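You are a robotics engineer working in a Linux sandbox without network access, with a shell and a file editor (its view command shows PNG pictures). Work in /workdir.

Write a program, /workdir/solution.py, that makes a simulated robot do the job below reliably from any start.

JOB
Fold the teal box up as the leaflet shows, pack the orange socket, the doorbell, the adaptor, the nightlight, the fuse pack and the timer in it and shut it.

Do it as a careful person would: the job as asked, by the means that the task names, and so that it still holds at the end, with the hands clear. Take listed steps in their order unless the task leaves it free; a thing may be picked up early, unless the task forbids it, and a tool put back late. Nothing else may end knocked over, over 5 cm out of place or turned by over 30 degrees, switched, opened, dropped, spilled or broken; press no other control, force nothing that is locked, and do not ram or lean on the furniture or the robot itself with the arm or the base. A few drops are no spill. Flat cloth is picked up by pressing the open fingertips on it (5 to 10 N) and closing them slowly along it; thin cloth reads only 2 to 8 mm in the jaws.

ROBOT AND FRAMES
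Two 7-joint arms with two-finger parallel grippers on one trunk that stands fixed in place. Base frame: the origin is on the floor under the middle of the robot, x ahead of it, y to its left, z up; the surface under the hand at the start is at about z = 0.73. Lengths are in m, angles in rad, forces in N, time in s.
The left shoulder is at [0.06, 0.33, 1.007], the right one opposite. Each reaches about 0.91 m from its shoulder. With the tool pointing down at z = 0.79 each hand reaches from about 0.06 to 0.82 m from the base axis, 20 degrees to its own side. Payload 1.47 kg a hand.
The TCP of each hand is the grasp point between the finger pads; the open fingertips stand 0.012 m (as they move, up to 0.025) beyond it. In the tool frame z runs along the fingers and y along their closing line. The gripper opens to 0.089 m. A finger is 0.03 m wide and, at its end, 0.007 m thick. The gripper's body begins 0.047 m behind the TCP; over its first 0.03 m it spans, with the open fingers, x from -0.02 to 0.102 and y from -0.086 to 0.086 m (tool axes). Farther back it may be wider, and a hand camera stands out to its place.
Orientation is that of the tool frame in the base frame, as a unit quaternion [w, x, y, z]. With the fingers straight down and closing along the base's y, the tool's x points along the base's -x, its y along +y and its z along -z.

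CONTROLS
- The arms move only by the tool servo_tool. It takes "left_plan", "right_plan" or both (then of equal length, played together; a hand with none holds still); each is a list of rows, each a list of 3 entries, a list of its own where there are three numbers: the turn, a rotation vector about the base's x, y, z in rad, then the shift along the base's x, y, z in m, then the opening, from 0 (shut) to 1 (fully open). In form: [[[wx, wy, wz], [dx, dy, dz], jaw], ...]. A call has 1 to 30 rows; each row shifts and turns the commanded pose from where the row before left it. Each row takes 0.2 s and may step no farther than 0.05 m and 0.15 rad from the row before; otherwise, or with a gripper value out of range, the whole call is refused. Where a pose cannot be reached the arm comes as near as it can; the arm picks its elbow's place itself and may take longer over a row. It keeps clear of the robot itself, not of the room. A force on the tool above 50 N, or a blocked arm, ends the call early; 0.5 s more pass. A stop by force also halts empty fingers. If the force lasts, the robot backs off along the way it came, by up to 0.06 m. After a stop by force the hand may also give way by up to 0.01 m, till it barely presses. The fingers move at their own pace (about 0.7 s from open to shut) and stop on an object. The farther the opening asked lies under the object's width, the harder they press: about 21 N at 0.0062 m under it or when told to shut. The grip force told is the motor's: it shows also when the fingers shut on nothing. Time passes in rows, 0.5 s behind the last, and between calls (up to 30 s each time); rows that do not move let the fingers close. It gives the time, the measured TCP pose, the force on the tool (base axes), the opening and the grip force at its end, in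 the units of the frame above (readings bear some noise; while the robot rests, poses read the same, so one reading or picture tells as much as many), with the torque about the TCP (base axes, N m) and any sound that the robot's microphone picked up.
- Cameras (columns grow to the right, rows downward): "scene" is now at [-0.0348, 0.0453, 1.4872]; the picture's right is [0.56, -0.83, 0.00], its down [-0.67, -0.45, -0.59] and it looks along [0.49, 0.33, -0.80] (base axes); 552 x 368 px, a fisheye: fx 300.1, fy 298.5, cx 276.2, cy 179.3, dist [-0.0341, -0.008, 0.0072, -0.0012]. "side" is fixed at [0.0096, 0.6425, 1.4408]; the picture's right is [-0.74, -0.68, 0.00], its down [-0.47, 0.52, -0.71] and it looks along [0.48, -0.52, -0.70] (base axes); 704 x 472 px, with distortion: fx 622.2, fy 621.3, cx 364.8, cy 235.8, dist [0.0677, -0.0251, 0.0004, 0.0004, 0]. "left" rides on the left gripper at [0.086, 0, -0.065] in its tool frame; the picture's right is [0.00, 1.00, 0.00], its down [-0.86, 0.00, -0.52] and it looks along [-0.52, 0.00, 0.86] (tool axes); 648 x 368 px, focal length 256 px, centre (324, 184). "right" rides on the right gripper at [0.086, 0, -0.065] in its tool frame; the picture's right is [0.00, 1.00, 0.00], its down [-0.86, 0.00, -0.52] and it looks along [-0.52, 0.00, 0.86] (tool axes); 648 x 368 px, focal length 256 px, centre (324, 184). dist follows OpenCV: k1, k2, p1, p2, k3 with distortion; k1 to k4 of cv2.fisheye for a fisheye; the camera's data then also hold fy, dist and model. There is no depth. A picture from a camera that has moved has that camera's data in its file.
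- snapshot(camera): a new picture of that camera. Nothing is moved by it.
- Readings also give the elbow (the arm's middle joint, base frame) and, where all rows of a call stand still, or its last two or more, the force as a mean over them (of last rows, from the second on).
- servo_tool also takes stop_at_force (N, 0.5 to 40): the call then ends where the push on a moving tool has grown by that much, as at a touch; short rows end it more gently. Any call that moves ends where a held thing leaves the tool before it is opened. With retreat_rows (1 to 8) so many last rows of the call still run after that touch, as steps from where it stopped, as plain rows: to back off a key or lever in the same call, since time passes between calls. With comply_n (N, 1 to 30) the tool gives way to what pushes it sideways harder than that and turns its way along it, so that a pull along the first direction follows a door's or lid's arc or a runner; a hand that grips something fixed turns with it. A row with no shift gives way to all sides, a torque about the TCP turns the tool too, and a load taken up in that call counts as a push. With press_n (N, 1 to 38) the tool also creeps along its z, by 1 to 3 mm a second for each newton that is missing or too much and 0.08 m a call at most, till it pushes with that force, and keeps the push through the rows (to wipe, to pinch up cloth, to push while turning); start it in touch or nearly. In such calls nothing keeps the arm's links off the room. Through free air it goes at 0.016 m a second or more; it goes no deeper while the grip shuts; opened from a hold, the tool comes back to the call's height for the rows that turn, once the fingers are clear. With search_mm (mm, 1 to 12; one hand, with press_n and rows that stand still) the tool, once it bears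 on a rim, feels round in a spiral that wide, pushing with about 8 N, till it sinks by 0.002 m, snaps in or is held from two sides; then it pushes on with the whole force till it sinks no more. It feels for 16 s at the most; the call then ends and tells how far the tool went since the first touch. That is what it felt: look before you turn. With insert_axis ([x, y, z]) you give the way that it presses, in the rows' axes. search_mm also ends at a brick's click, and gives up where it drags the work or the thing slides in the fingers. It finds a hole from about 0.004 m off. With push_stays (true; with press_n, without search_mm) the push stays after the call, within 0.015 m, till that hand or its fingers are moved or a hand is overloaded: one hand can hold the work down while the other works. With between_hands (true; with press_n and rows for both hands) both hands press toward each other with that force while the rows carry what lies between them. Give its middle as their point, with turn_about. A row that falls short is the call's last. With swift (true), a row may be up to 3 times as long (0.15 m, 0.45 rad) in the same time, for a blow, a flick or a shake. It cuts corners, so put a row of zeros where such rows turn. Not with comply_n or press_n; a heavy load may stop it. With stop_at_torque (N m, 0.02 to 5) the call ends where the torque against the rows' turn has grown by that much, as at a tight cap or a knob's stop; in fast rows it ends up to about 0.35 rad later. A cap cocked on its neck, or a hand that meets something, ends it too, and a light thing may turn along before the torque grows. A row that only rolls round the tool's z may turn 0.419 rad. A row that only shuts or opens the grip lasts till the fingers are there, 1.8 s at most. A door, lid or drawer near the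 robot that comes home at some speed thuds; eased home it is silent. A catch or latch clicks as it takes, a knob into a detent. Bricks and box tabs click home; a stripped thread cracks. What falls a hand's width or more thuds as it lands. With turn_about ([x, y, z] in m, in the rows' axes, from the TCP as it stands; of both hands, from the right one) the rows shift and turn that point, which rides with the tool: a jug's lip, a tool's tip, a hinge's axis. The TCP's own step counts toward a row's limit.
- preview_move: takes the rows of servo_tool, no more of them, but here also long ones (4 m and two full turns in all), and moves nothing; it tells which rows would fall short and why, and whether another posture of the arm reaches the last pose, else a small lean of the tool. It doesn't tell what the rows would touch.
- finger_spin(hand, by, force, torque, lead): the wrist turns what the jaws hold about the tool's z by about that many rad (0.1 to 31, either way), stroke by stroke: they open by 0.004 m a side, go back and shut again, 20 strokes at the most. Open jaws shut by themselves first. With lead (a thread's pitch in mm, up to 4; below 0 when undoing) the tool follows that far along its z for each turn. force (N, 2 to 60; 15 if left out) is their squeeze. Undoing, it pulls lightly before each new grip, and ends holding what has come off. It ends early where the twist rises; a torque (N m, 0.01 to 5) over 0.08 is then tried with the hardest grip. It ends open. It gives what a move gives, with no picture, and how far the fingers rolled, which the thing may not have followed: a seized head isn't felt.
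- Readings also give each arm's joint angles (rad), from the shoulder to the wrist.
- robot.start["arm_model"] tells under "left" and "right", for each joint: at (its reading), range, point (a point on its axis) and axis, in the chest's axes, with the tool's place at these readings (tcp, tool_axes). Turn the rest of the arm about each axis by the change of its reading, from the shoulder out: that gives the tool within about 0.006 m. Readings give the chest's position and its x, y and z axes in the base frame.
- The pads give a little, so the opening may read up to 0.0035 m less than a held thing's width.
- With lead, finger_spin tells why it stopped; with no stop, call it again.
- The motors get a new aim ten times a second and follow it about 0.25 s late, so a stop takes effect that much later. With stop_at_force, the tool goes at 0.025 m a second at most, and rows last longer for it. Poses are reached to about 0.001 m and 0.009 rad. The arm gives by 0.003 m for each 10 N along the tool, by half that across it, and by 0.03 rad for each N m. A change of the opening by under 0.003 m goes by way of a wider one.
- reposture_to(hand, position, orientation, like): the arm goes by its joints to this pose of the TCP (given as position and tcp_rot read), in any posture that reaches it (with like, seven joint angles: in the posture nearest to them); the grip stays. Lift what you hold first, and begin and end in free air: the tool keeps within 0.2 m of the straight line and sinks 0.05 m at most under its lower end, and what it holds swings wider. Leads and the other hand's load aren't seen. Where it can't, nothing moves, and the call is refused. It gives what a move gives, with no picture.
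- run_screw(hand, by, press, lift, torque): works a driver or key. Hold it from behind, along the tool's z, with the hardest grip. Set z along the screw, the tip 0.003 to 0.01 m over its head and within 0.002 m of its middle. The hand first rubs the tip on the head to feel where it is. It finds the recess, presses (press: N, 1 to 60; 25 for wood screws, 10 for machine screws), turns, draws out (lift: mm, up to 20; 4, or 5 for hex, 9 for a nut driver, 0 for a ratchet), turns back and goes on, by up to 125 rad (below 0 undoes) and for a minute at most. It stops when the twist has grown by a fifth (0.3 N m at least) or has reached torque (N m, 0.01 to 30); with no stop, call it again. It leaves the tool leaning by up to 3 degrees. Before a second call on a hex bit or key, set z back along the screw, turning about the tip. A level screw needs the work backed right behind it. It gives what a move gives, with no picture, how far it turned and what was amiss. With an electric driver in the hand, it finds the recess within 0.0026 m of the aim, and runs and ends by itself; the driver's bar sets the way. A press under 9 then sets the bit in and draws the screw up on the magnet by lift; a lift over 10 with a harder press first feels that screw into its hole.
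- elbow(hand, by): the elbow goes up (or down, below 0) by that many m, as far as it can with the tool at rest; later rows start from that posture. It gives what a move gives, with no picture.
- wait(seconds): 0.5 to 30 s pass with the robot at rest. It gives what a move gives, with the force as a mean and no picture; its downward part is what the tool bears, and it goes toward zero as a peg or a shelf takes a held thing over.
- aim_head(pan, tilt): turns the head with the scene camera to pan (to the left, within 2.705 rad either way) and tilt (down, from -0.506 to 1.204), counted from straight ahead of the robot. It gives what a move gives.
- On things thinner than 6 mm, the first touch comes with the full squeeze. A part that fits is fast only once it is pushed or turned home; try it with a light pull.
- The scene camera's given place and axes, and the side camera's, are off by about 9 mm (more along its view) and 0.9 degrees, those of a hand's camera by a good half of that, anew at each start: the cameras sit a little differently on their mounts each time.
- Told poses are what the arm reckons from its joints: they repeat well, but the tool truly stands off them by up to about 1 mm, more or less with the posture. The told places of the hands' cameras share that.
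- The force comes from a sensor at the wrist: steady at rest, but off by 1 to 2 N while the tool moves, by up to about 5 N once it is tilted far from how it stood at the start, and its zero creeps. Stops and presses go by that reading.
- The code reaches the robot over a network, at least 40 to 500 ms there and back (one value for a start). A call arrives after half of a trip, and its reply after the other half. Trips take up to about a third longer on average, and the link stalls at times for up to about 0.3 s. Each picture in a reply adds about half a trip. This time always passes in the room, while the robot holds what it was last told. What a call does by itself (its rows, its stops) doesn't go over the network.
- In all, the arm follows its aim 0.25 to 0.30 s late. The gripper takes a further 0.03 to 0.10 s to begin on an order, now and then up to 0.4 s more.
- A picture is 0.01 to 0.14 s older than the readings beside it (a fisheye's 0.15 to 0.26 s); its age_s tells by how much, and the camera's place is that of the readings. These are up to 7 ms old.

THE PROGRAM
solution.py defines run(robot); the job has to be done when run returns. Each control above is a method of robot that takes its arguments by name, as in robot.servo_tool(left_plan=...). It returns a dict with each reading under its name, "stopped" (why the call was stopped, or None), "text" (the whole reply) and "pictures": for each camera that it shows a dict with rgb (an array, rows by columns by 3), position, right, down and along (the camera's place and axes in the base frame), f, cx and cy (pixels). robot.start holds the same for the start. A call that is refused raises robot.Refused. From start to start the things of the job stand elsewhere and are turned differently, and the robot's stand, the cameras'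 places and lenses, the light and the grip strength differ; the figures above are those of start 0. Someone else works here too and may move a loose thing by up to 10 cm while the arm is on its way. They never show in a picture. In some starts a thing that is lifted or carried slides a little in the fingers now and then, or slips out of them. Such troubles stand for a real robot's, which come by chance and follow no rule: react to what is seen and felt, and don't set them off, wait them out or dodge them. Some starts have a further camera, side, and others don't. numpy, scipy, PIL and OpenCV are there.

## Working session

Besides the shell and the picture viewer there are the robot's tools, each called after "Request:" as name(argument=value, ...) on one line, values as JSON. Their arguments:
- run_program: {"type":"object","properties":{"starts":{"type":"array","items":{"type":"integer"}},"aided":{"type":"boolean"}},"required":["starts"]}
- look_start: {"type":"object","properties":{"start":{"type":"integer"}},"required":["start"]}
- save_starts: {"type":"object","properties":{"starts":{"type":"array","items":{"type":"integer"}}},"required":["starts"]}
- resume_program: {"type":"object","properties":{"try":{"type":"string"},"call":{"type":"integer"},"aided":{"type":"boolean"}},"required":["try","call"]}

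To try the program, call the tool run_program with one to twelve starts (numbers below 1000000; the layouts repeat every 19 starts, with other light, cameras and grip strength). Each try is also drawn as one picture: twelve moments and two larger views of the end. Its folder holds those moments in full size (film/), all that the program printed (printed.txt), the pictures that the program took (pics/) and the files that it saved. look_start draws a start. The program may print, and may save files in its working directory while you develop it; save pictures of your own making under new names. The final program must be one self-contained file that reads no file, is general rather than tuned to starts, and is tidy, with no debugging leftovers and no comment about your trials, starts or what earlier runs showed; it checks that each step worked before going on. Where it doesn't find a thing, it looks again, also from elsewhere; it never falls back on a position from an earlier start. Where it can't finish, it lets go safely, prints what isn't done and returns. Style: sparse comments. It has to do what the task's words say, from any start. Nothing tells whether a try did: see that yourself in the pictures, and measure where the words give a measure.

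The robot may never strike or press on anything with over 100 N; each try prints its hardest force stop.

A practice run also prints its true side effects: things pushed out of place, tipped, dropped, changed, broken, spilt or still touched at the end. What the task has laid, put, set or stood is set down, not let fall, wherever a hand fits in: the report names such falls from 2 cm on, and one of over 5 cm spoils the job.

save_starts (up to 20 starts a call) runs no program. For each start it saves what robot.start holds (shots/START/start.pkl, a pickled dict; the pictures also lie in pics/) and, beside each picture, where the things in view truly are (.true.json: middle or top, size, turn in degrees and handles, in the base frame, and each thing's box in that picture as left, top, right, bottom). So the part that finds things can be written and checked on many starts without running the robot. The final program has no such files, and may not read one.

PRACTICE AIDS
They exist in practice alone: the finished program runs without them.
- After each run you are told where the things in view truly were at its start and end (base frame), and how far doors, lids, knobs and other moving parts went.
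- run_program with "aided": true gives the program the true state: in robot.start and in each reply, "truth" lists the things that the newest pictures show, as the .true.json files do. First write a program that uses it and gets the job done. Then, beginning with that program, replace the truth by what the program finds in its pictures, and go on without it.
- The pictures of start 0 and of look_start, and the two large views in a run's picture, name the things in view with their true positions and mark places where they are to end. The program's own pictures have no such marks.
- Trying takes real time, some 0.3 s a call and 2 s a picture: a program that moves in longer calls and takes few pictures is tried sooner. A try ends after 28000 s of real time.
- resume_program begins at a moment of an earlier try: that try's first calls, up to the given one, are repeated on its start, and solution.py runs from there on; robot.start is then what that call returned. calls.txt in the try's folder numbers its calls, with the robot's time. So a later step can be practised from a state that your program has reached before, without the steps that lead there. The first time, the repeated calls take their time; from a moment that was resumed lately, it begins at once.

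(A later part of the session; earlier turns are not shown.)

Request:
run_program(starts=[0], aided=true)

```text
start 0: the program ran to its end; ended at 21 s after 20 calls; force stops 0; side effects: none; picture: runs/002_start0/film.png
truly, at the start (base frame, m): teal box middle [0.36, 0.038, 0.731], turned 174.0 degrees; orange socket middle [0.27, 0.306, 0.74], turned -83.0 degrees; teal box inside top [0.36, 0.037, 0.733], turned 174.0 degrees; doorbell middle [0.373, 0.267, 0.74], turned 12.0 degrees; adaptor middle [0.495, 0.377, 0.74], turned -111.0 degrees; nightlight middle [0.389, 0.363, 0.74], turned 30.0 degrees; fuse pack middle [0.614, 0.217, 0.74], turned 171.0 degrees; timer middle [0.523, 0.25, 0.74], turned 76.0 degrees; teal box left front ear middle [0.486, 0.125, 0.731], turned to -0.0 degrees (shut 90.0, open 0.0); teal box left side middle [0.475, 0.026, 0.731], turned to 0.0 degrees (shut 90.0, open 0.0); teal box front wall middle [0.371, 0.137, 0.731], turned to -0.0 degrees (shut 90.0, open 0.0); teal box wall top middle [0.374, 0.164, 0.731], turned to -0.0 degrees (shut 90.0, open 0.0); teal box inner wall middle [0.377, 0.192, 0.731], turned to -0.0 degrees (shut 90.0, open 0.0); box leaflet middle [0.658, -0.075, 0.863], turned -92.0 degrees; teal box left back ear middle [0.464, -0.072, 0.731], turned to 0.0 degrees (shut 90.0, open 0.0); teal box back wall middle [0.349, -0.06, 0.731], turned to -0.0 degrees (shut 90.0, open 0.0)
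truly, at the end (base frame, m): teal box middle [0.36, 0.038, 0.731], turned 174.0 degrees; orange socket middle [0.27, 0.306, 0.74], turned -83.0 degrees; teal box inside top [0.36, 0.037, 0.733], turned 174.0 degrees; doorbell middle [0.373, 0.267, 0.74], turned 12.0 degrees; adaptor middle [0.495, 0.377, 0.74], turned -111.0 degrees; nightlight middle [0.389, 0.363, 0.74], turned 30.0 degrees; fuse pack middle [0.614, 0.217, 0.74], turned 171.0 degrees; timer middle [0.523, 0.25, 0.74], turned 76.0 degrees; teal box lid middle [0.339, -0.153, 0.731], turned to 0.0 degrees (shut 90.0, open 0.0); teal box left lid wing middle [0.443, -0.167, 0.731], turned to 0.0 degrees (shut 90.0, open 0.0); teal box lid flap middle [0.329, -0.241, 0.731], turned to 0.0 degrees (shut 90.0, open 0.0); teal box back wall middle [0.349, -0.06, 0.731], turned to -0.0 degrees (shut 90.0, open 0.0); teal box left back ear middle [0.464, -0.072, 0.731], turned to 0.0 degrees (shut 90.0, open 0.0); teal box right lid wing middle [0.233, -0.144, 0.731], turned to 0.0 degrees (shut 90.0, open 0.0); teal box right back ear middle [0.234, -0.047, 0.731], turned to 0.0 degrees (shut 90.0, open 0.0); teal box left side middle [0.475, 0.026, 0.731], turned to 0.0 degrees (shut 90.0, open 0.0)
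truly, parts that move: teal box left front ear turns from 90 (shut) to 0 (open) degrees: -0 at the start, -0 to -0 on the way, -0 at the end; teal box left side turns from 90 (shut) to 0 (open) degrees: 0 at the start, 0 to 0 on the way, 0 at the end; teal box front wall turns from 90 (shut) to 0 (open) degrees: -0 at the start, -0 to -0 on the way, -0 at the end; teal box wall top turns from 90 (shut) to 0 (open) degrees: -0 at the start, -0 to -0 on the way, -0 at the end; teal box inner wall turns from 90 (shut) to 0 (open) degrees: -0 at the start, -0 to -0 on the way, -0 at the end; teal box left back ear turns from 90 (shut) to 0 (open) degrees: 0 at the start, 0 to 0 on the way, 0 at the end; teal box back wall turns from 90 (shut) to 0 (open) degrees: -0 at the start, -0 to -0 on the way, -0 at the end; teal box left lid wing turns from 90 (shut) to 0 (open) degrees: 0 at the start, 0 to 0 on the way, 0 at the end
e': [0.09, 0.037, 0.021], 'yaw': -83.0, 'tilt': 0, 'foot_top_z': [0.73, 0.751]}
{'name': 'teal box inside', 'top': [0.36, 0.037, 0.733], 'size': [0.156, 0.111], 'yaw': 174.0}
{'name': 'doorbell', 'centre': [0.373, 0.267, 0.74], 'size': [0.068, 0.03, 0.02], 'yaw': 12.0, 'tilt': 0, 'foot_top_z': [0.73, 0.75]}
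{'name': 'adaptor', 'centre': [0.495, 0.377, 0.74], 'size': [0.034, 0.054, 0.02], 'yaw': -111.0, 'tilt': 0, 'foot_top_z': [0.73, 0.75]}
{'name': 'nightlight', 'centre': [0.389, 0.363, 0.74], 'size': [0.036, 0.06, 0.02], 'yaw': 30.0, 'tilt': 0, 'foot_top_z': [0.73, 0.75]}
{'name': 'fuse pack', 'centre': [0.614, 0.217, 0.74], 'size': [0.034, 0.05, 0.02], 'yaw': 171.0, 'tilt': 0, 'foot_top_z': [0.73, 0.75]}
{'name': 'timer', 'centre': [0.523, 0.25, 0.74], 'size': [0.044, 0.062, 0.021], 'yaw': 76.0, 'tilt': 0, 'foot_top_z': [0.73, 0.751]}
{'name': 'teal box lid', 'centre': [0.339, -0.153, 0.731], 'moves': 'turns', 'axis': [-0.99, 0.11, 0.0], 'pivot': [0.346, -0.084, 0.731], 'now': 0.0, 'shut_open': [90.0, 0.0]}
{'name': 'teal box left lid wing', 'centre': [0.443, -0.167, 0.731], 'handles': [[0.456, -0.18, 0.731]], 'moves': 'turns', 'axis': [-0.11, -0.99, 0.0], 'pivot': [0.425, -0.162, 0.731], 'now': 0.0, 'shut_open': [90.0, 0.0]}
{'name': 'teal box lid flap', 'centre': [0.329, -0.241, 0.731], 'handles': [[0.328, -0.254, 0.731]], 'moves': 'turns', 'axis': [-0.99, 0.11, 0.0], 'pivot': [0.331, -0.221, 0.731], 'now': 0.0, 'shut_open': [90.0, 0.0]}
{'name': 'teal box back wall', 'centre': [0.349, -0.06, 0.731], 'moves': 'turns', 'axis': [-0.99, 0.11, 0.0], 'pivot': [0.352, -0.035, 0.731], 'now': -0.0, 'shut_open': [90.0, 0.0]}
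{'name': 'teal box left back ear', 'centre': [0.464, -0.072, 0.731], 'handles': [[0.452, -0.092, 0.731]], 'moves': 'turns', 'axis': [-0.99, 0.11, 0.0], 'pivot': [0.468, -0.045, 0.731], 'now': 0.0, 'shut_open': [90.0, 0.0]}
{'name': 'teal box right lid wing', 'centre': [0.233, -0.144, 0.731], 'handles': [[0.218, -0.154, 0.731]], 'moves': 'turns', 'axis': [0.11, 0.99, 0.0], 'pivot': [0.252, -0.143, 0.731], 'now': 0.0, 'shut_open': [90.0, 0.0]}
{'name': 'teal box right back ear', 'centre': [0.234, -0.047, 0.731], 'handles': [[0.236, -0.068, 0.731]], 'moves': 'turns', 'axis': [-0.99, 0.11, 0.0], 'pivot': [0.236, -0.019, 0.731], 'now': 0.0, 'shut_open': [90.0, 0.0]}
{'name': 'teal box left side', 'centre': [0.475, 0.026, 0.731], 'moves': 'turns', 'axis': [-0.11, -0.99, 0.0], 'pivot': [0.451, 0.028, 0.731], 'now': 0.0, 'shut_open': [90.0, 0.0]}
```

```bash
cd /workdir; ls runs/002_start0 runs/002_start0/*/; head -80 runs/002_start0/printed.txt | cut -c1-250; cat runs/002_start0/calls.txt | cut -c1-200
```

```text
runs/002_start0:
calls.txt
film
film.png
pics
printed.txt
solution.py

runs/002_start0/film/:
00_0s.png
01_0s.png
02_5s.png
03_5s.png
04_5s.png
05_11s.png
06_11s.png
07_16s.png
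08_16s.png
09_16s.png
10_21s.png
11_21s.png

runs/002_start0/pics/:
000_left.json
000_left.png
000_right.json
000_right.png
000_scene.json
000_scene.png
000_side.json
000_side.png
002_right.json
002_right.png
004_right.json
004_right.png
007_right.json
007_right.png
009_right.json
009_right.png
011_right.json
011_right.png
014_right.json
014_right.png
016_right.json
016_right.png
019_right.json
019_right.png
021_right.json
021_right.png
023_right.json
023_right.png
{'name': 'teal box', 'centre': [0.36, 0.038, 0.731], 'size': [0.183, 0.148, 0.003], 'yaw': 174.0, 'tilt': 0, 'foot_top_z': [0.73, 0.733]}
{'name': 'orange socket', 'centre': [0.27, 0.306, 0.74], 'size': [0.09, 0.037, 0.021], 'yaw': -83.0, 'tilt': 0, 'foot_top_z': [0.73, 0.751]}
{'name': 'teal box inside', 'top': [0.36, 0.037, 0.733], 'size': [0.156, 0.111], 'yaw': 174.0}
{'name': 'doorbell', 'centre': [0.373, 0.267, 0.74], 'size': [0.068, 0.03, 0.02], 'yaw': 12.0, 'tilt': 0, 'foot_top_z': [0.73, 0.75]}
{'name': 'adaptor', 'centre': [0.495, 0.377, 0.74], 'size': [0.034, 0.054, 0.02], 'yaw': -111.0, 'tilt': 0, 'foot_top_z': [0.73, 0.75]}
{'name': 'nightlight', 'centre': [0.389, 0.363, 0.74], 'size': [0.036, 0.06, 0.02], 'yaw': 30.0, 'tilt': 0, 'foot_top_z': [0.73, 0.75]}
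{'name': 'fuse pack', 'centre': [0.614, 0.217, 0.74], 'size': [0.034, 0.05, 0.02], 'yaw': 171.0, 'tilt': 0, 'foot_top_z': [0.73, 0.75]}
{'name': 'timer', 'centre': [0.523, 0.25, 0.74], 'size': [0.044, 0.062, 0.021], 'yaw': 76.0, 'tilt': 0, 'foot_top_z': [0.73, 0.751]}
{'name': 'teal box left front ear', 'centre': [0.486, 0.125, 0.731], 'handles': [[0.479, 0.149, 0.731]], 'moves': 'turns', 'axis': [0.99, -0.11, 0.0], 'pivot': [0.484, 0.096, 0.731], 'now': -0.0, 'shut_open': [90.0, 0.0]}
{'name': 'teal box left side', 'centre': [0.475, 0.026, 0.731], 'moves': 'turns', 'axis': [-0.11, -0.99, 0.0], 'pivot': [0.451, 0.028, 0.731], 'now': 0.0, 'shut_open': [90.0, 0.0]}
{'name': 'teal box front wall', 'centre': [0.371, 0.137, 0.731], 'moves': 'turns', 'axis': [0.99, -0.11, 0.0], 'pivot': [0.368, 0.112, 0.731], 'now': -0.0, 'shut_open': [90.0, 0.0]}
{'name': 'teal box wall top', 'centre': [0.374, 0.164, 0.731], 'moves': 'turns', 'axis': [0.99, -0.11, 0.0], 'pivot': [0.373, 0.161, 0.731], 'now': -0.0, 'shut_open': [90.0, 0.0]}
{'name': 'teal box inner wall', 'centre': [0.377, 0.192, 0.731], 'handles': [[0.379, 0.208, 0.731]], 'moves': 'turns', 'axis': [0.99, -0.11, 0.0], 'pivot': [0.374, 0.167, 0.731], 'now': -0.0, 'shut_open': [90.0, 0.0]}
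{'name': 'box leaflet', 'centre': [0.658, -0.075, 0.863], 'size': [0.42, 0.193, 0.265], 'yaw': -92.0, 'tilt': 0, 'foot_top_z': [0.73, 0.995]}
{'name': 'teal box left back ear', 'centre': [0.464, -0.072, 0.731], 'handles': [[0.452, -0.092, 0.731]], 'moves': 'turns', 'axis': [-0.99, 0.11, 0.0], 'pivot': [0.468, -0.045, 0.731], 'now': 0.0, 'shut_open': [90.0, 0.0]}
{'name': 'teal box back wall', 'centre': [0.349, -0.06, 0.731], 'moves': 'turns', 'axis': [-0.99, 0.11, 0.0], 'pivot': [0.352, -0.035, 0.731], 'now': -0.0, 'shut_open': [90.0, 0.0]}
time_s: 1.8
left_position: [0.4418, 0.4639, 1.0111]
left_tcp_rot: [0.0, -0.001, 1.0, 0.0]
left_ft_force: [-0.2, -0.1, 0.0]
left_mean force: [-0.11, -0.07, 0.05]
left_torque: [0.0, -0.03, 0.0]
left_finger_gap: 0.0888
left_gripper_force: 0.1
left_joint angles: [-0.784, -0.265, 0.401, 2.166, 0.108, 1.223, 2.71]
left_elbow: [0.0529, 0.2941, 1.3021]
right_position: [0.5873, 0.0301, 0.9796]
right_tcp_rot: [0.271, 0.0, 0.962, -0.001]
right_ft_force: [0.4, -0.1, -0.3]
right_mean force: [0.66, 0.1, 0.11]
right_torque: [0.0, 0.01, 0.01]
right_finger_gap: 0.0888
right_gripper_force: 0.1
right_joint angles: [0.73, 0.29, -0.058, 1.803, -0.525, 0.675, -2.11]
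right_elbow: [0.162, -0.243, 1.2729]
right joints allow a turn about the tool's z of: [6.109, -1.047]
chest position: [0.0001, -0.0, 1.007]
chest axes: [[1.0, 0.0, 0.0], [0.0, 1.0, 0.0], [0.0, 0.0, 1.0]]
head pan, tilt: [0.593, 0.935]
[]
time_s: 3.6
left_position: [0.4419, 0.4637, 1.0111]
left_tcp_rot: [0.0, -0.001, 1.0, 0.0]
left_ft_force: [-0.1, -0.1, 0.3]
left_mean force: [-0.08, -0.09, 0.07]
left_torque: [0.01, -0.02, 0.0]
left_finger_gap: 0.0888
left_gripper_force: 0.2
left_joint angles: [-0.784, -0.265, 0.401, 2.166, 0.11, 1.223, 2.71]
left_elbow: [0.0529, 0.2941, 1.3021]
right_position: [0.587, -0.0751, 0.9788]
right_tcp_rot: [0.271, 0.001, 0.962, -0.001]
right_ft_force: [0.0, 0.0, 0.0]
right_mean force: [-0.06, -0.35, -0.07]
right_torque: [0.0, -0.01, 0.01]
right_finger_gap: 0.0888
right_gripper_force: 0.0
right_joint angles: [0.597, 0.098, -0.098, 2.073, -0.499, 0.534, -2.26]
right_elbow: [0.1299, -0.2891, 1.2929]
right joints allow a turn about the tool's z of: [5.411, -0.698]
chest position: [0.0001, -0.0, 1.007]
chest axes: [[1.0, 0.0, 0.0], [0.0, 1.0, 0.0], [0.0, 0.0, 1.0]]
head pan, tilt: [0.593, 0.935]
[]
time_s: 5.5
left_position: [0.4419, 0.4637, 1.011]
left_tcp_rot: [0.0, 0.0, 1.0, 0.0]
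left_ft_force: [0.0, -0.2, 0.1]
left_mean force: [-0.07, 0.0, 0.13]
left_torque: [0.02, -0.01, 0.0]
left_finger_gap: 0.0888
left_gripper_force: 0.1
left_joint angles: [-0.784, -0.265, 0.401, 2.166, 0.11, 1.223, 2.712]
left_elbow: [0.0529, 0.2941, 1.3021]
right_position: [0.5872, -0.1805, 0.9804]
right_tcp_rot: [0.271, 0.0, 0.962, 0.001]
right_ft_force: [0.4, 0.3, -0.6]
right_mean force: [0.17, -0.41, -0.23]
right_torque: [-0.04, 0.0, -0.02]
right_finger_gap: 0.0888
1 1.8 s servo_tool
2 1.9 s snapshot
3 3.6 s servo_tool
4 3.8 s snapshot
5 5.5 s servo_tool
6 5.6 s snapshot
7 7.1 s servo_tool
8 7.2 s snapshot
9 8.9 s servo_tool
10 9.0 s snapshot
11 10.7 s servo_tool
12 10.9 s snapshot
13 13.6 s servo_tool
14 13.7 s snapshot
15 16.0 s servo_tool
16 16.1 s snapshot
17 18.0 s servo_tool
18 18.2 s snapshot
19 20.4 s servo_tool
20 20.5 s snapshot
```

View /workdir/runs/002_start0/film.png

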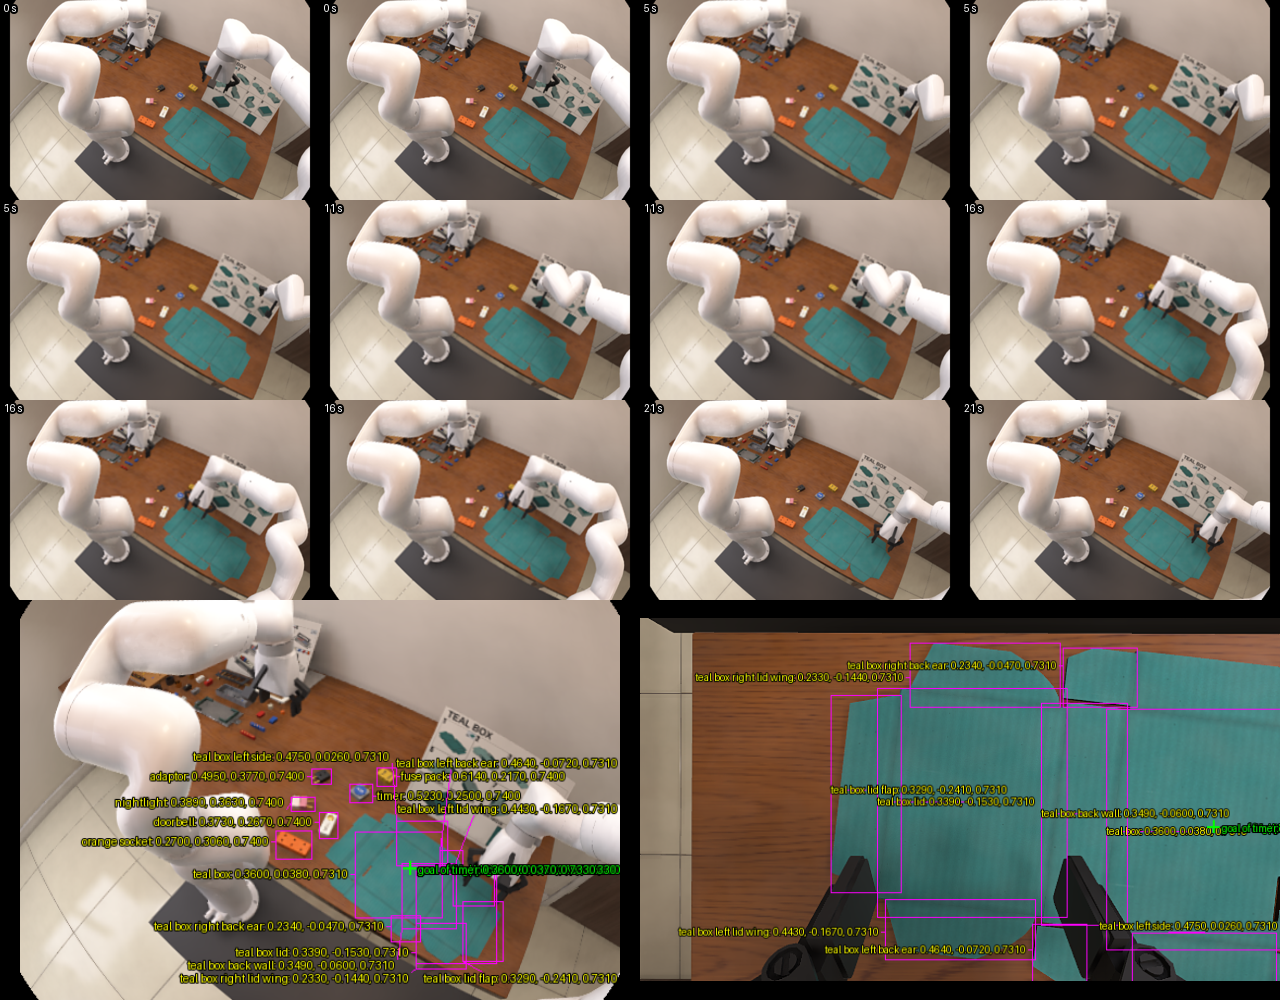

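```bash
cd /workdir; python3 -c "
from PIL import Image
import numpy as np
d='runs/002_start0/pics/'
L=lambda n:np.array(Image.open(d+n+'_right.png').rotate(180).convert('RGB'))
Image.fromarray(np.vstack([np.hstack([L('002'),L('007')]),np.hstack([L('014'),L('009')])])).resize((1944,1104),Image.LANCZOS).save('tmp/a.png')
Image.fromarray(np.vstack([np.hstack([L('016'),L('019')]),np.hstack([L('021'),L('023')])])).resize((1944,1104),Image.LANCZOS).save('tmp/b.png')
"
```

```text
(no output)
```

View /workdir/tmp/a.png

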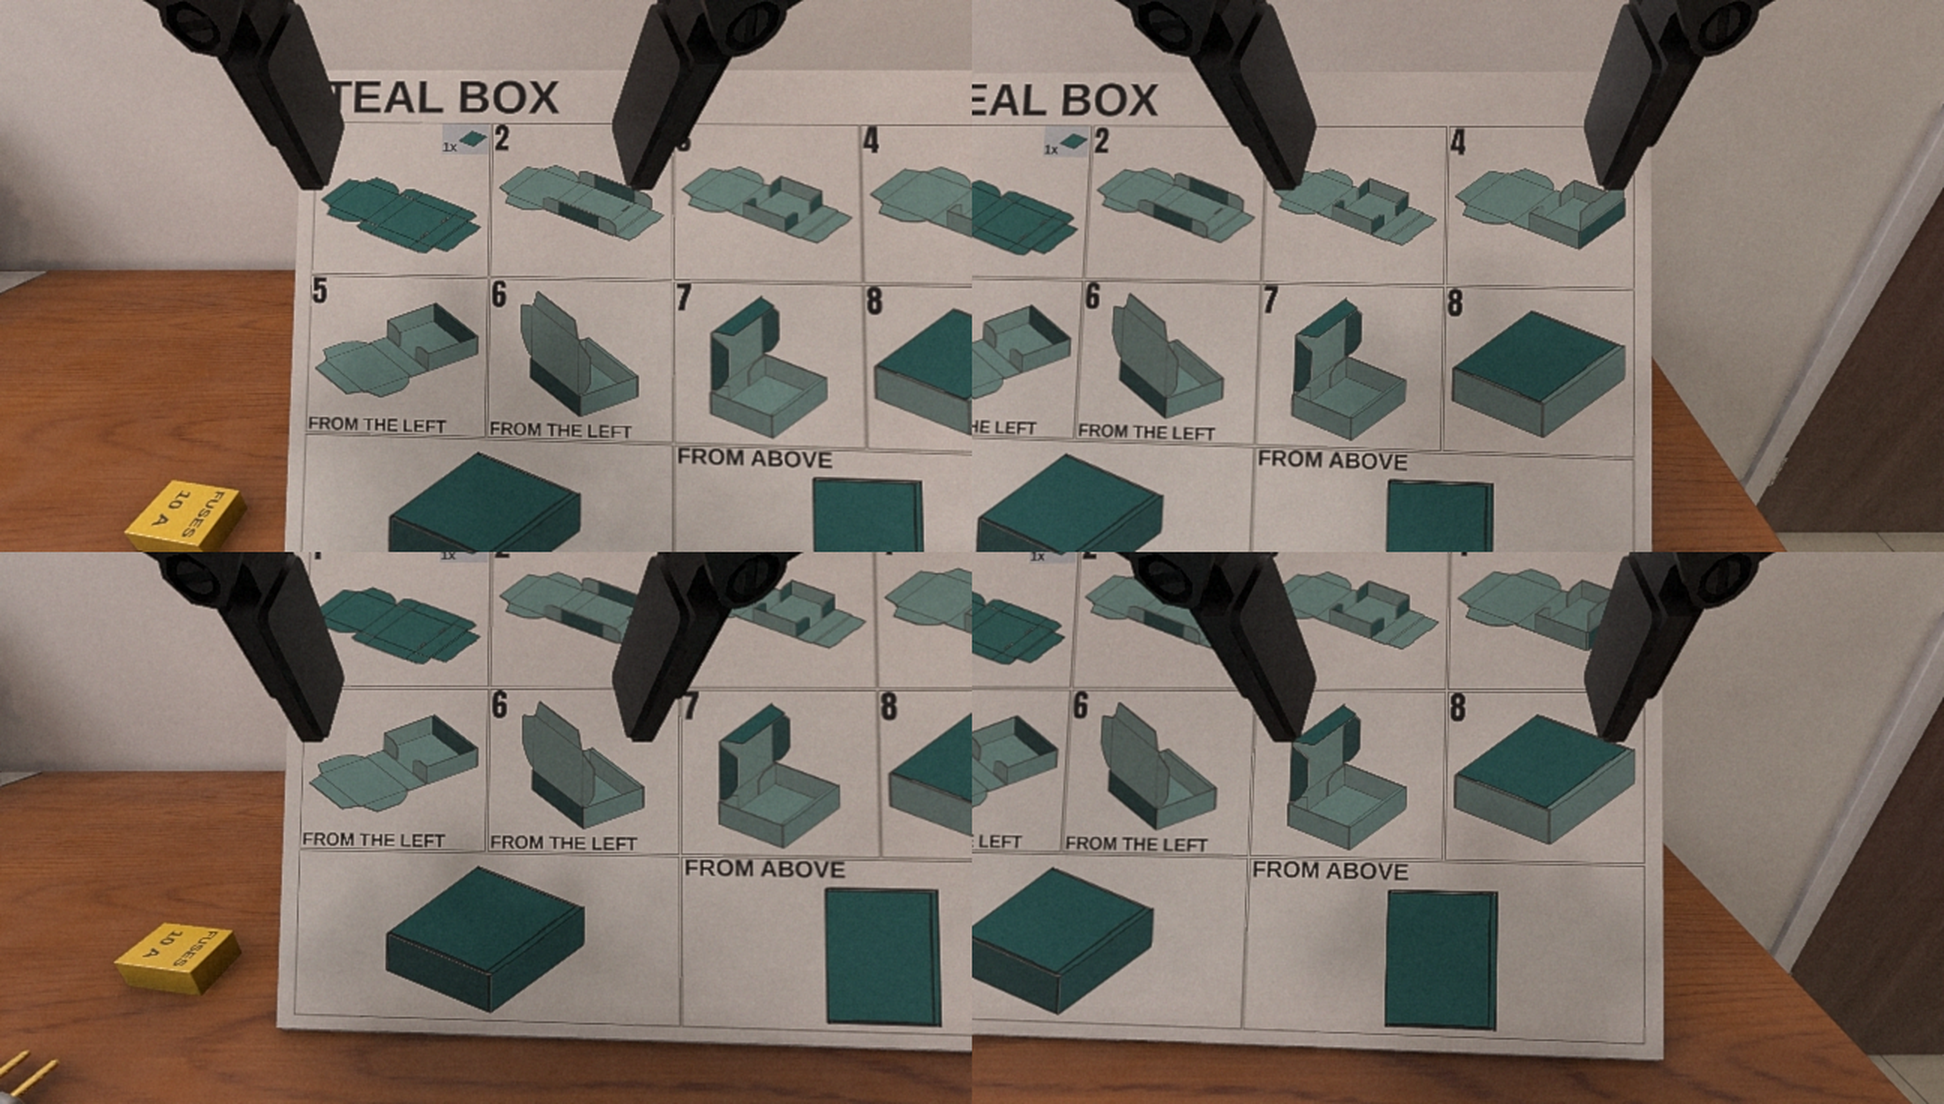

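View /workdir/tmp/b.png

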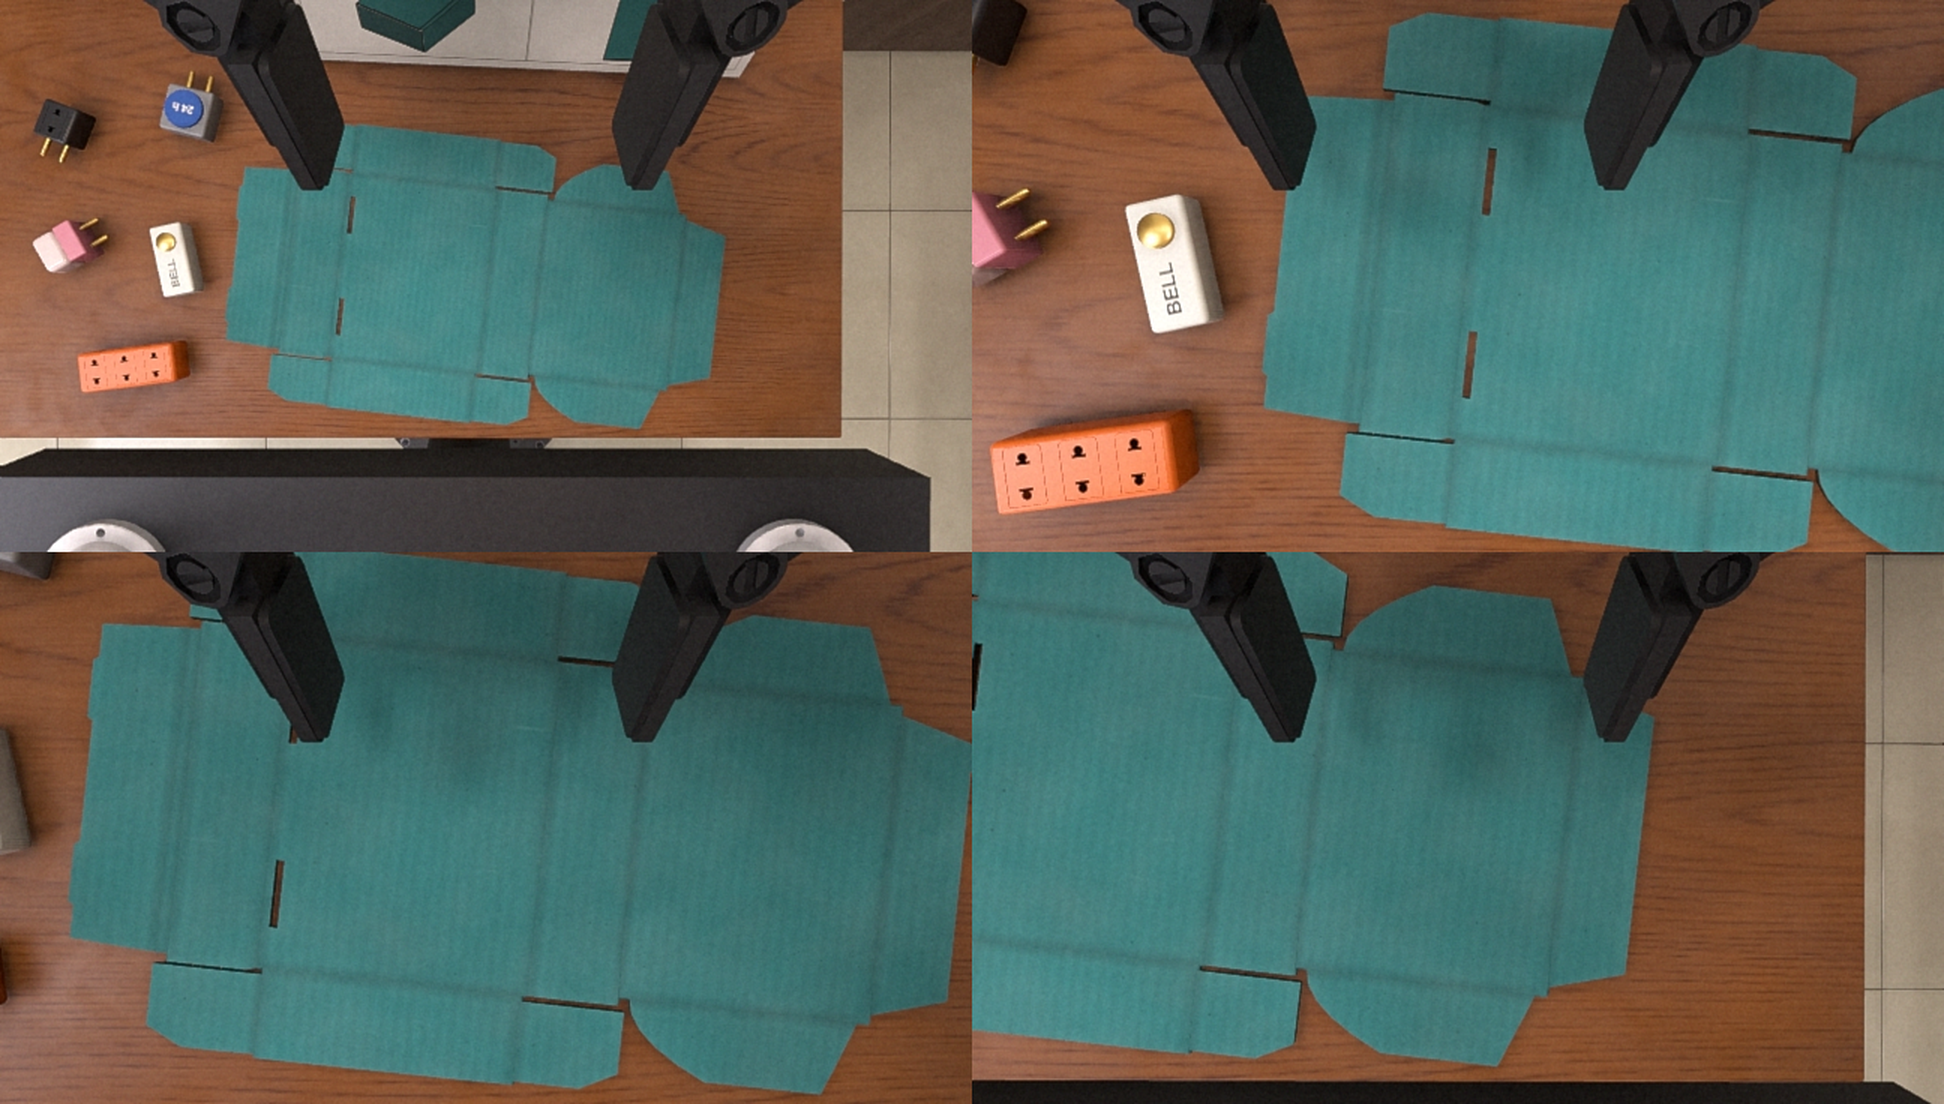

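```bash
cd /workdir; cat > tmp/ortho.py <<'E'
import numpy as np, json, cv2
from PIL import Image
d='runs/002_start0/pics/'
psi=np.radians(-6.2); c=np.array([0.360,0.038])
S=4000
v=np.arange(0.20,-0.32,-1/S); u=np.arange(0.16,-0.16,-1/S)
V,U=np.meshgrid(v,u)
P=np.stack([c[0]+np.cos(psi)*U-np.sin(psi)*V,c[1]+np.sin(psi)*U+np.cos(psi)*V,0*U+0.733],-1)
acc=np.zeros(P.shape);W=np.zeros(U.shape)
for n in ['016','019','021','023']:
    j=json.load(open(d+n+'_right.json')); im=np.array(Image.open(d+n+'_right.png').convert('RGB'))
    Q=P-j['position']; z=Q@j['along']; x=Q@j['right']/z*j['f']+j['cx']-.5; y=Q@j['down']/z*j['f']+j['cy']-.5
    o=cv2.remap(im,x.astype('f'),y.astype('f'),cv2.INTER_CUBIC)
    m=np.ones(im.shape[:2],'f'); m[235:,90:250]=0; m[235:,400:560]=0
    w=cv2.remap(m,x.astype('f'),y.astype('f'),cv2.INTER_NEAREST)*(0.001 if n=='016' else 1)/(1e-4+((x-324)**2+(y-184)**2)**2/1e10)
    w=w*(1e-4 if n=='016' else 1)
    b=w>W; acc[b]=o[b]; W[b]=w[b]
o=acc.astype('uint8').copy()
for k in range(-32,21,2):
    x=int(round((0.2-k/100)*S)); cv2.line(o,(x,0),(x,20),(255,255,0),1); cv2.putText(o,str(k*10),(x+2,35),0,0.45,(255,255,0),1)
for k in range(-16,17,2):
    y=int(round((0.16-k/100)*S)); cv2.line(o,(0,y),(20,y),(255,255,0),1); cv2.putText(o,str(k*10),(22,y+4),0,0.45,(255,255,0),1)
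Image.fromarray(o).save('tmp/a.png')
E
python3 tmp/ortho.py; pip list 2>/dev/null | head -40
```

```text
(no output)
```

View /workdir/tmp/a.png

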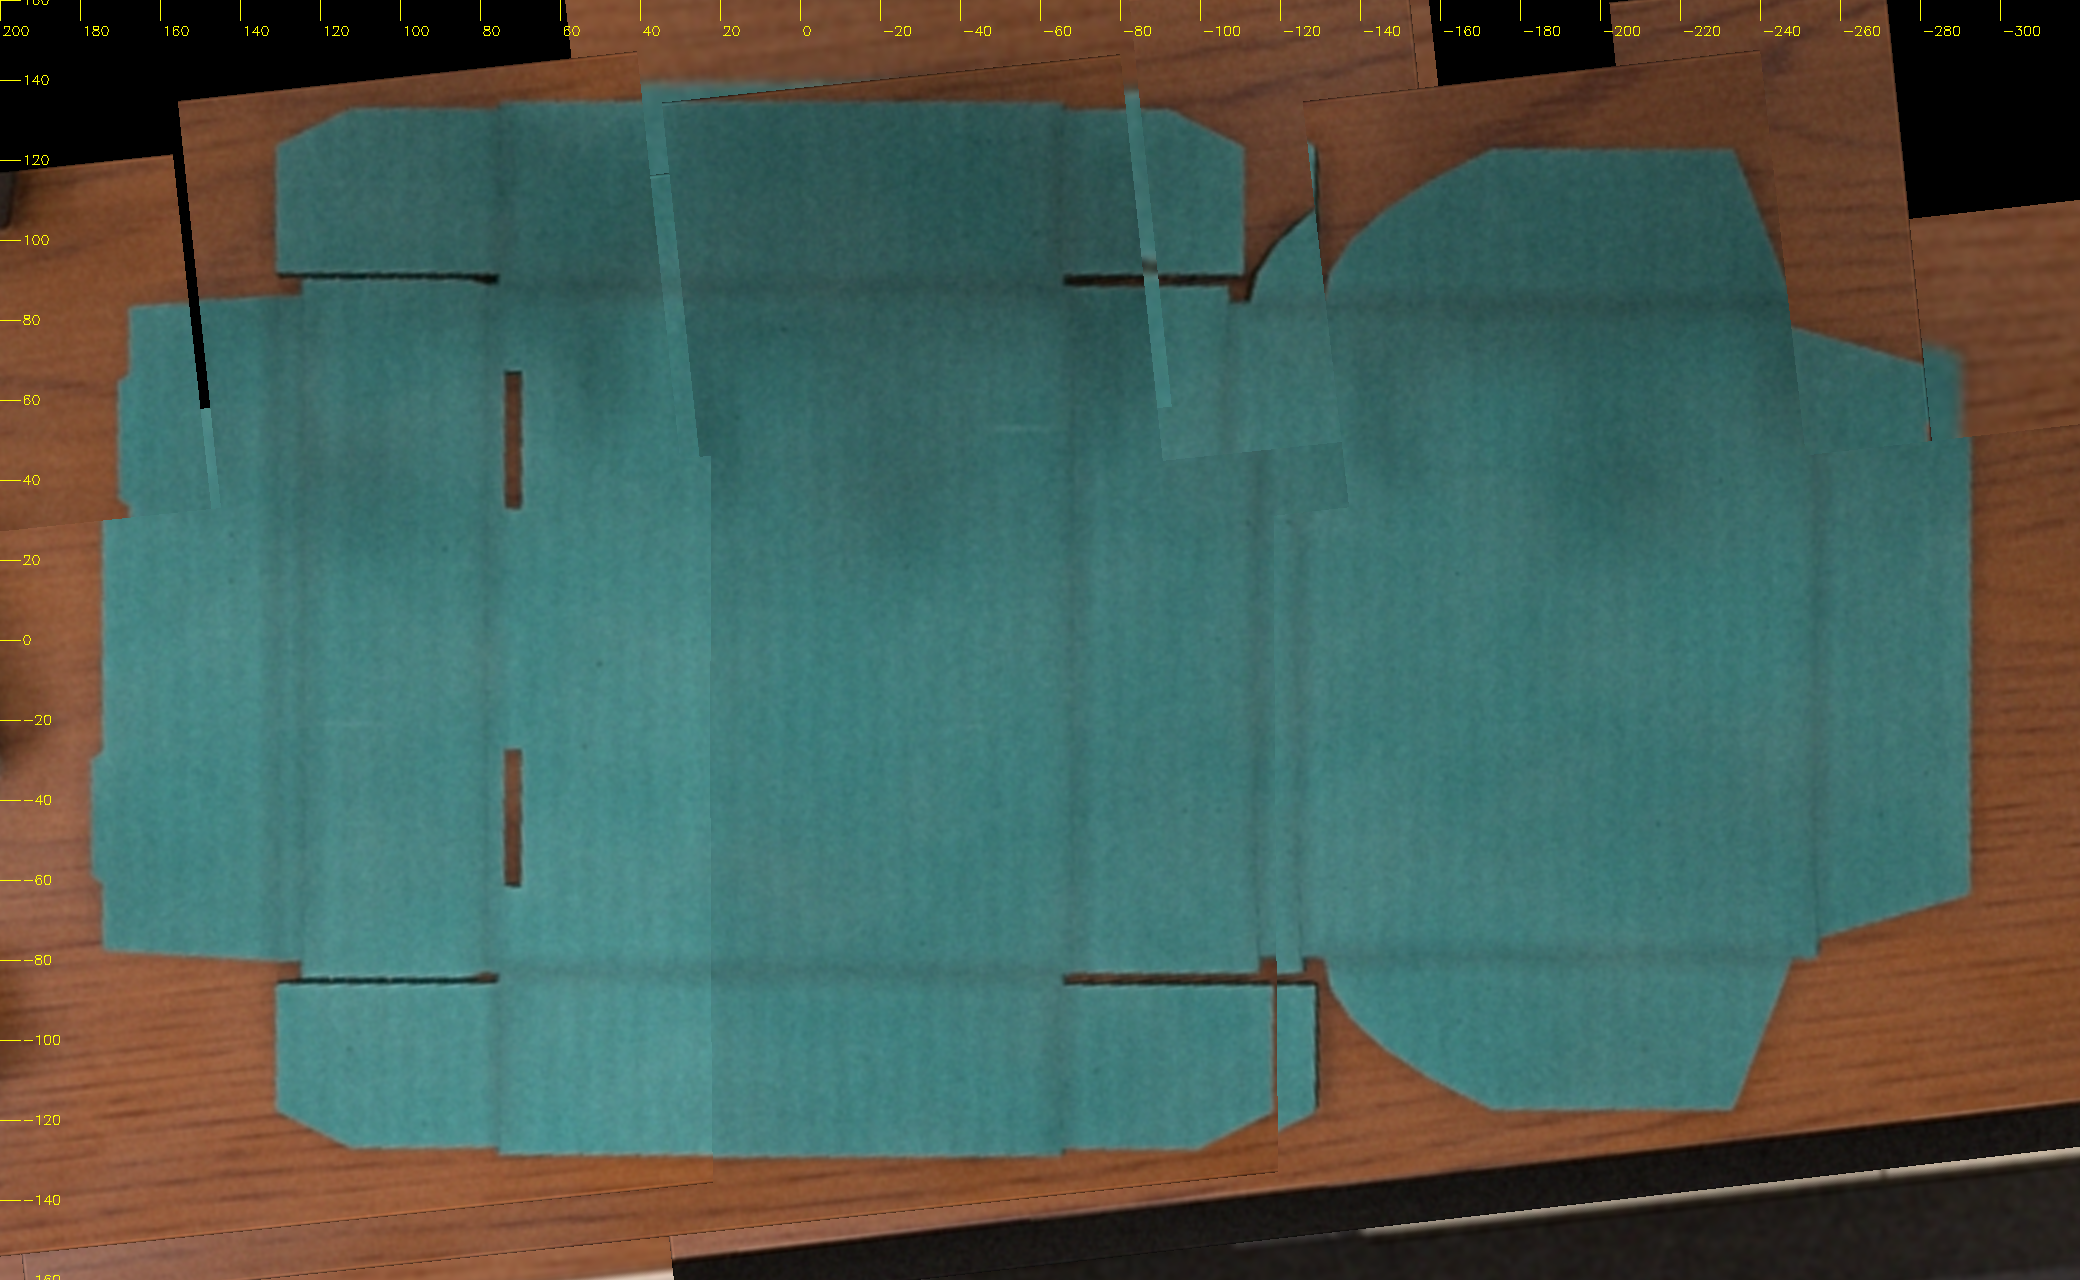

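```bash
mkdir -p /workdir/dev; cd /workdir; cat > dev/lib0.py <<'E'
import numpy as np, json
from scipy.spatial.transform import Rotation as Rot
np.set_printoptions(precision=4, suppress=True, linewidth=200)
rad=np.radians
def rot_of(q): return Rot.from_quat([q[1],q[2],q[3],q[0]]).as_matrix()
def rv(v): return Rot.from_rotvec(v).as_matrix()
def Rz(a): return rv([0,0,a])
def tool_rot(o):
    "o = (az, lean_x, lean_y) degrees: camera side azimuth and where the wrist leans"
    return rv([-rad(o[2]),rad(o[1]),0])@Rz(rad(o[0]))@np.diag([1.,-1,-1])
def ori_of(R):
    up=-R[:,2]; s=np.hypot(up[0],up[1]); a=np.arctan2(s,up[2])
    l=up[:2]/max(s,1e-9)*a
    x=(rv([-l[1],l[0],0]).T@R)[:,0]
    az=np.degrees(np.arctan2(x[1],x[0]))
    if az<-165: az+=360
    return np.array([az,*np.degrees(l)])
H=('left','right')
class Bot:
    def __init__(s,robot):
        s.r=robot; s.st=robot.start; s.p={}; s.o={}; s.j={}
        for h in H:
            s.sync(h); s.j[h]=min(1.0,s.st[h+'_finger_gap']/0.0888)
            if s.j[h]<0.08: s.j[h]=0.0
        s.c=np.zeros(3); s.psi=0; s.truth={}
        s.take(s.st)
    def take(s,r):
        for t in r.get('truth',[]): s.truth[t['name']]=t
        return {t['name']:t for t in r.get('truth',[])}
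    def frame(s):
        b=s.truth['teal box']; s.c=np.array([b['centre'][0],b['centre'][1],0.73]); s.psi=rad((b['yaw']%360)-180)
    def sync(s,h):
        s.p[h]=np.array(s.st[h+'_position']); s.o[h]=ori_of(rot_of(s.st[h+'_tcp_rot']))
    def W(s,p): return s.c+Rz(s.psi)@(np.array(p,float)/1000)
    def B(s,p): return Rz(s.psi).T@(np.array(p)-s.c)*1000
    def WO(s,o): return np.array([o[0]+np.degrees(s.psi),*(Rz(s.psi)[:2,:2]@np.array(o[1:],float))])
    def pose(s,p,o,off=(0,0,0)):
        o=s.WO(o); return s.W(p)-tool_rot(o)@(np.array(off)/1000),o
    def rows(s,h,way,step,turn=0.14):
        rows=[]; p,o=s.p[h],s.o[h]
        for q,oo,j in way:
            oo=np.array(oo,float)
            n=int(max(1,np.ceil(np.linalg.norm(q-p)/step-1e-6),np.ceil((abs(oo[0]-o[0])+np.linalg.norm(oo[1:]-o[1:]))/np.degrees(turn))))
            for k in range(n):
                a,b=o+(oo-o)*k/n,o+(oo-o)*(k+1)/n
                rows.append([Rot.from_matrix(tool_rot(b)@tool_rot(a).T).as_rotvec().tolist(),((q-p)/n).tolist(),float(j)])
            p,o=q,oo; s.j[h]=j
        s.p[h],s.o[h]=p,o
        return rows
    def go(s,left=None,right=None,step=0.04,rest=1,tag='',turn=0.14,**kw):
        plan={h:s.rows(h,w,step,turn) for h,w in (('left',left),('right',right)) if w}
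        n=max(len(v) for v in plan.values())+rest
        for h,v in plan.items(): v+= [[[0,0,0],[0,0,0],float(s.j[h])]]*(n-len(v))
        for k in range(0,n,30):
            s.st=s.r.servo_tool(**{h+'_plan':v[k:k+30] for h,v in plan.items()},**kw)
            if s.st['stopped']:
                for h in plan: s.sync(h)
                break
        s.rep(tag,plan)
        return s.st['stopped']
    def rep(s,tag,hands=H):
        t=f"[{s.st['time_s']:.1f}] {tag}"
        for h in hands:
            f=s.st.get(h+'_mean force',s.st[h+'_ft_force'])
            t+=f" |{h[0]} tcp {s.B(s.st[h+'_position']).round(1)} err {(s.B(s.st[h+'_position'])-s.B(s.p[h])).round(1)} F {(Rz(s.psi).T@f).round(1)} gap {s.st[h+'_finger_gap']*1000:.1f}"
        if s.st['stopped']: t+=' STOP '+str(s.st['stopped'])
        for l in s.st['text'].split('\n'):
            if not l.startswith(('left','right','time','chest','head','truth')): t+=' || '+l[:200]
        print(t)
    def look(s,*cams):
        seen={}
        for c in cams or ('side',): seen.update(s.take(s.r.snapshot(camera=c)))
        b=s.truth['teal box']
        print('    ',b['centre'],b['yaw'],b['tilt'],{''.join(w[0] for w in n.split()[2:]):t['now'] for n,t in seen.items() if 'now' in t})
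E
cat > dev/e1.py <<'E'
def run(robot):
    b=Bot(robot); b.frame()
    P=b.pose
    oL=(90,0,25); oR=(-90,0,0)
    b.go(left=[(*P((0,150,200),oL),0)],right=[(*P((-60,-60,220),oR),1)],tag='up')
    b.go(left=[(*P((20,40,40),oL),0)],tag='over')
    b.go(left=[(*P((20,40,10),oL),0)],tag='touch',stop_at_force=5)
    print(b.st['text'])
    b.go(left=[(b.p['left'],b.o['left'],0)],tag='still',rest=3)
    b.go(left=[(b.p['left']+[0,0,-0.002],b.o['left'],0)],tag='press',rest=3)
    b.go(left=[(b.p['left'],b.o['left'],0)],tag='still',rest=3)
    oR=(-90,-8,-10)
    # tool y for az=-90 is along -u
    tip=(0,44.4,12)
    print(tool_rot(oR))
    b.go(right=[(*P((-150,-30,60),oR,tip),1),(*P((-150,-30,20),oR,tip),1)],tag='over')
    b.go(right=[(*P((-150,-30,-5),oR,tip),1)],tag='touch',stop_at_force=3)
    b.go(right=[(b.p['right'],b.o['right'],1)],tag='still',rest=3)
    b.rep('both')
    b.look('side','right','left','scene')
E
cat dev/lib0.py dev/e1.py > solution.py
```

```text
(no output)
```

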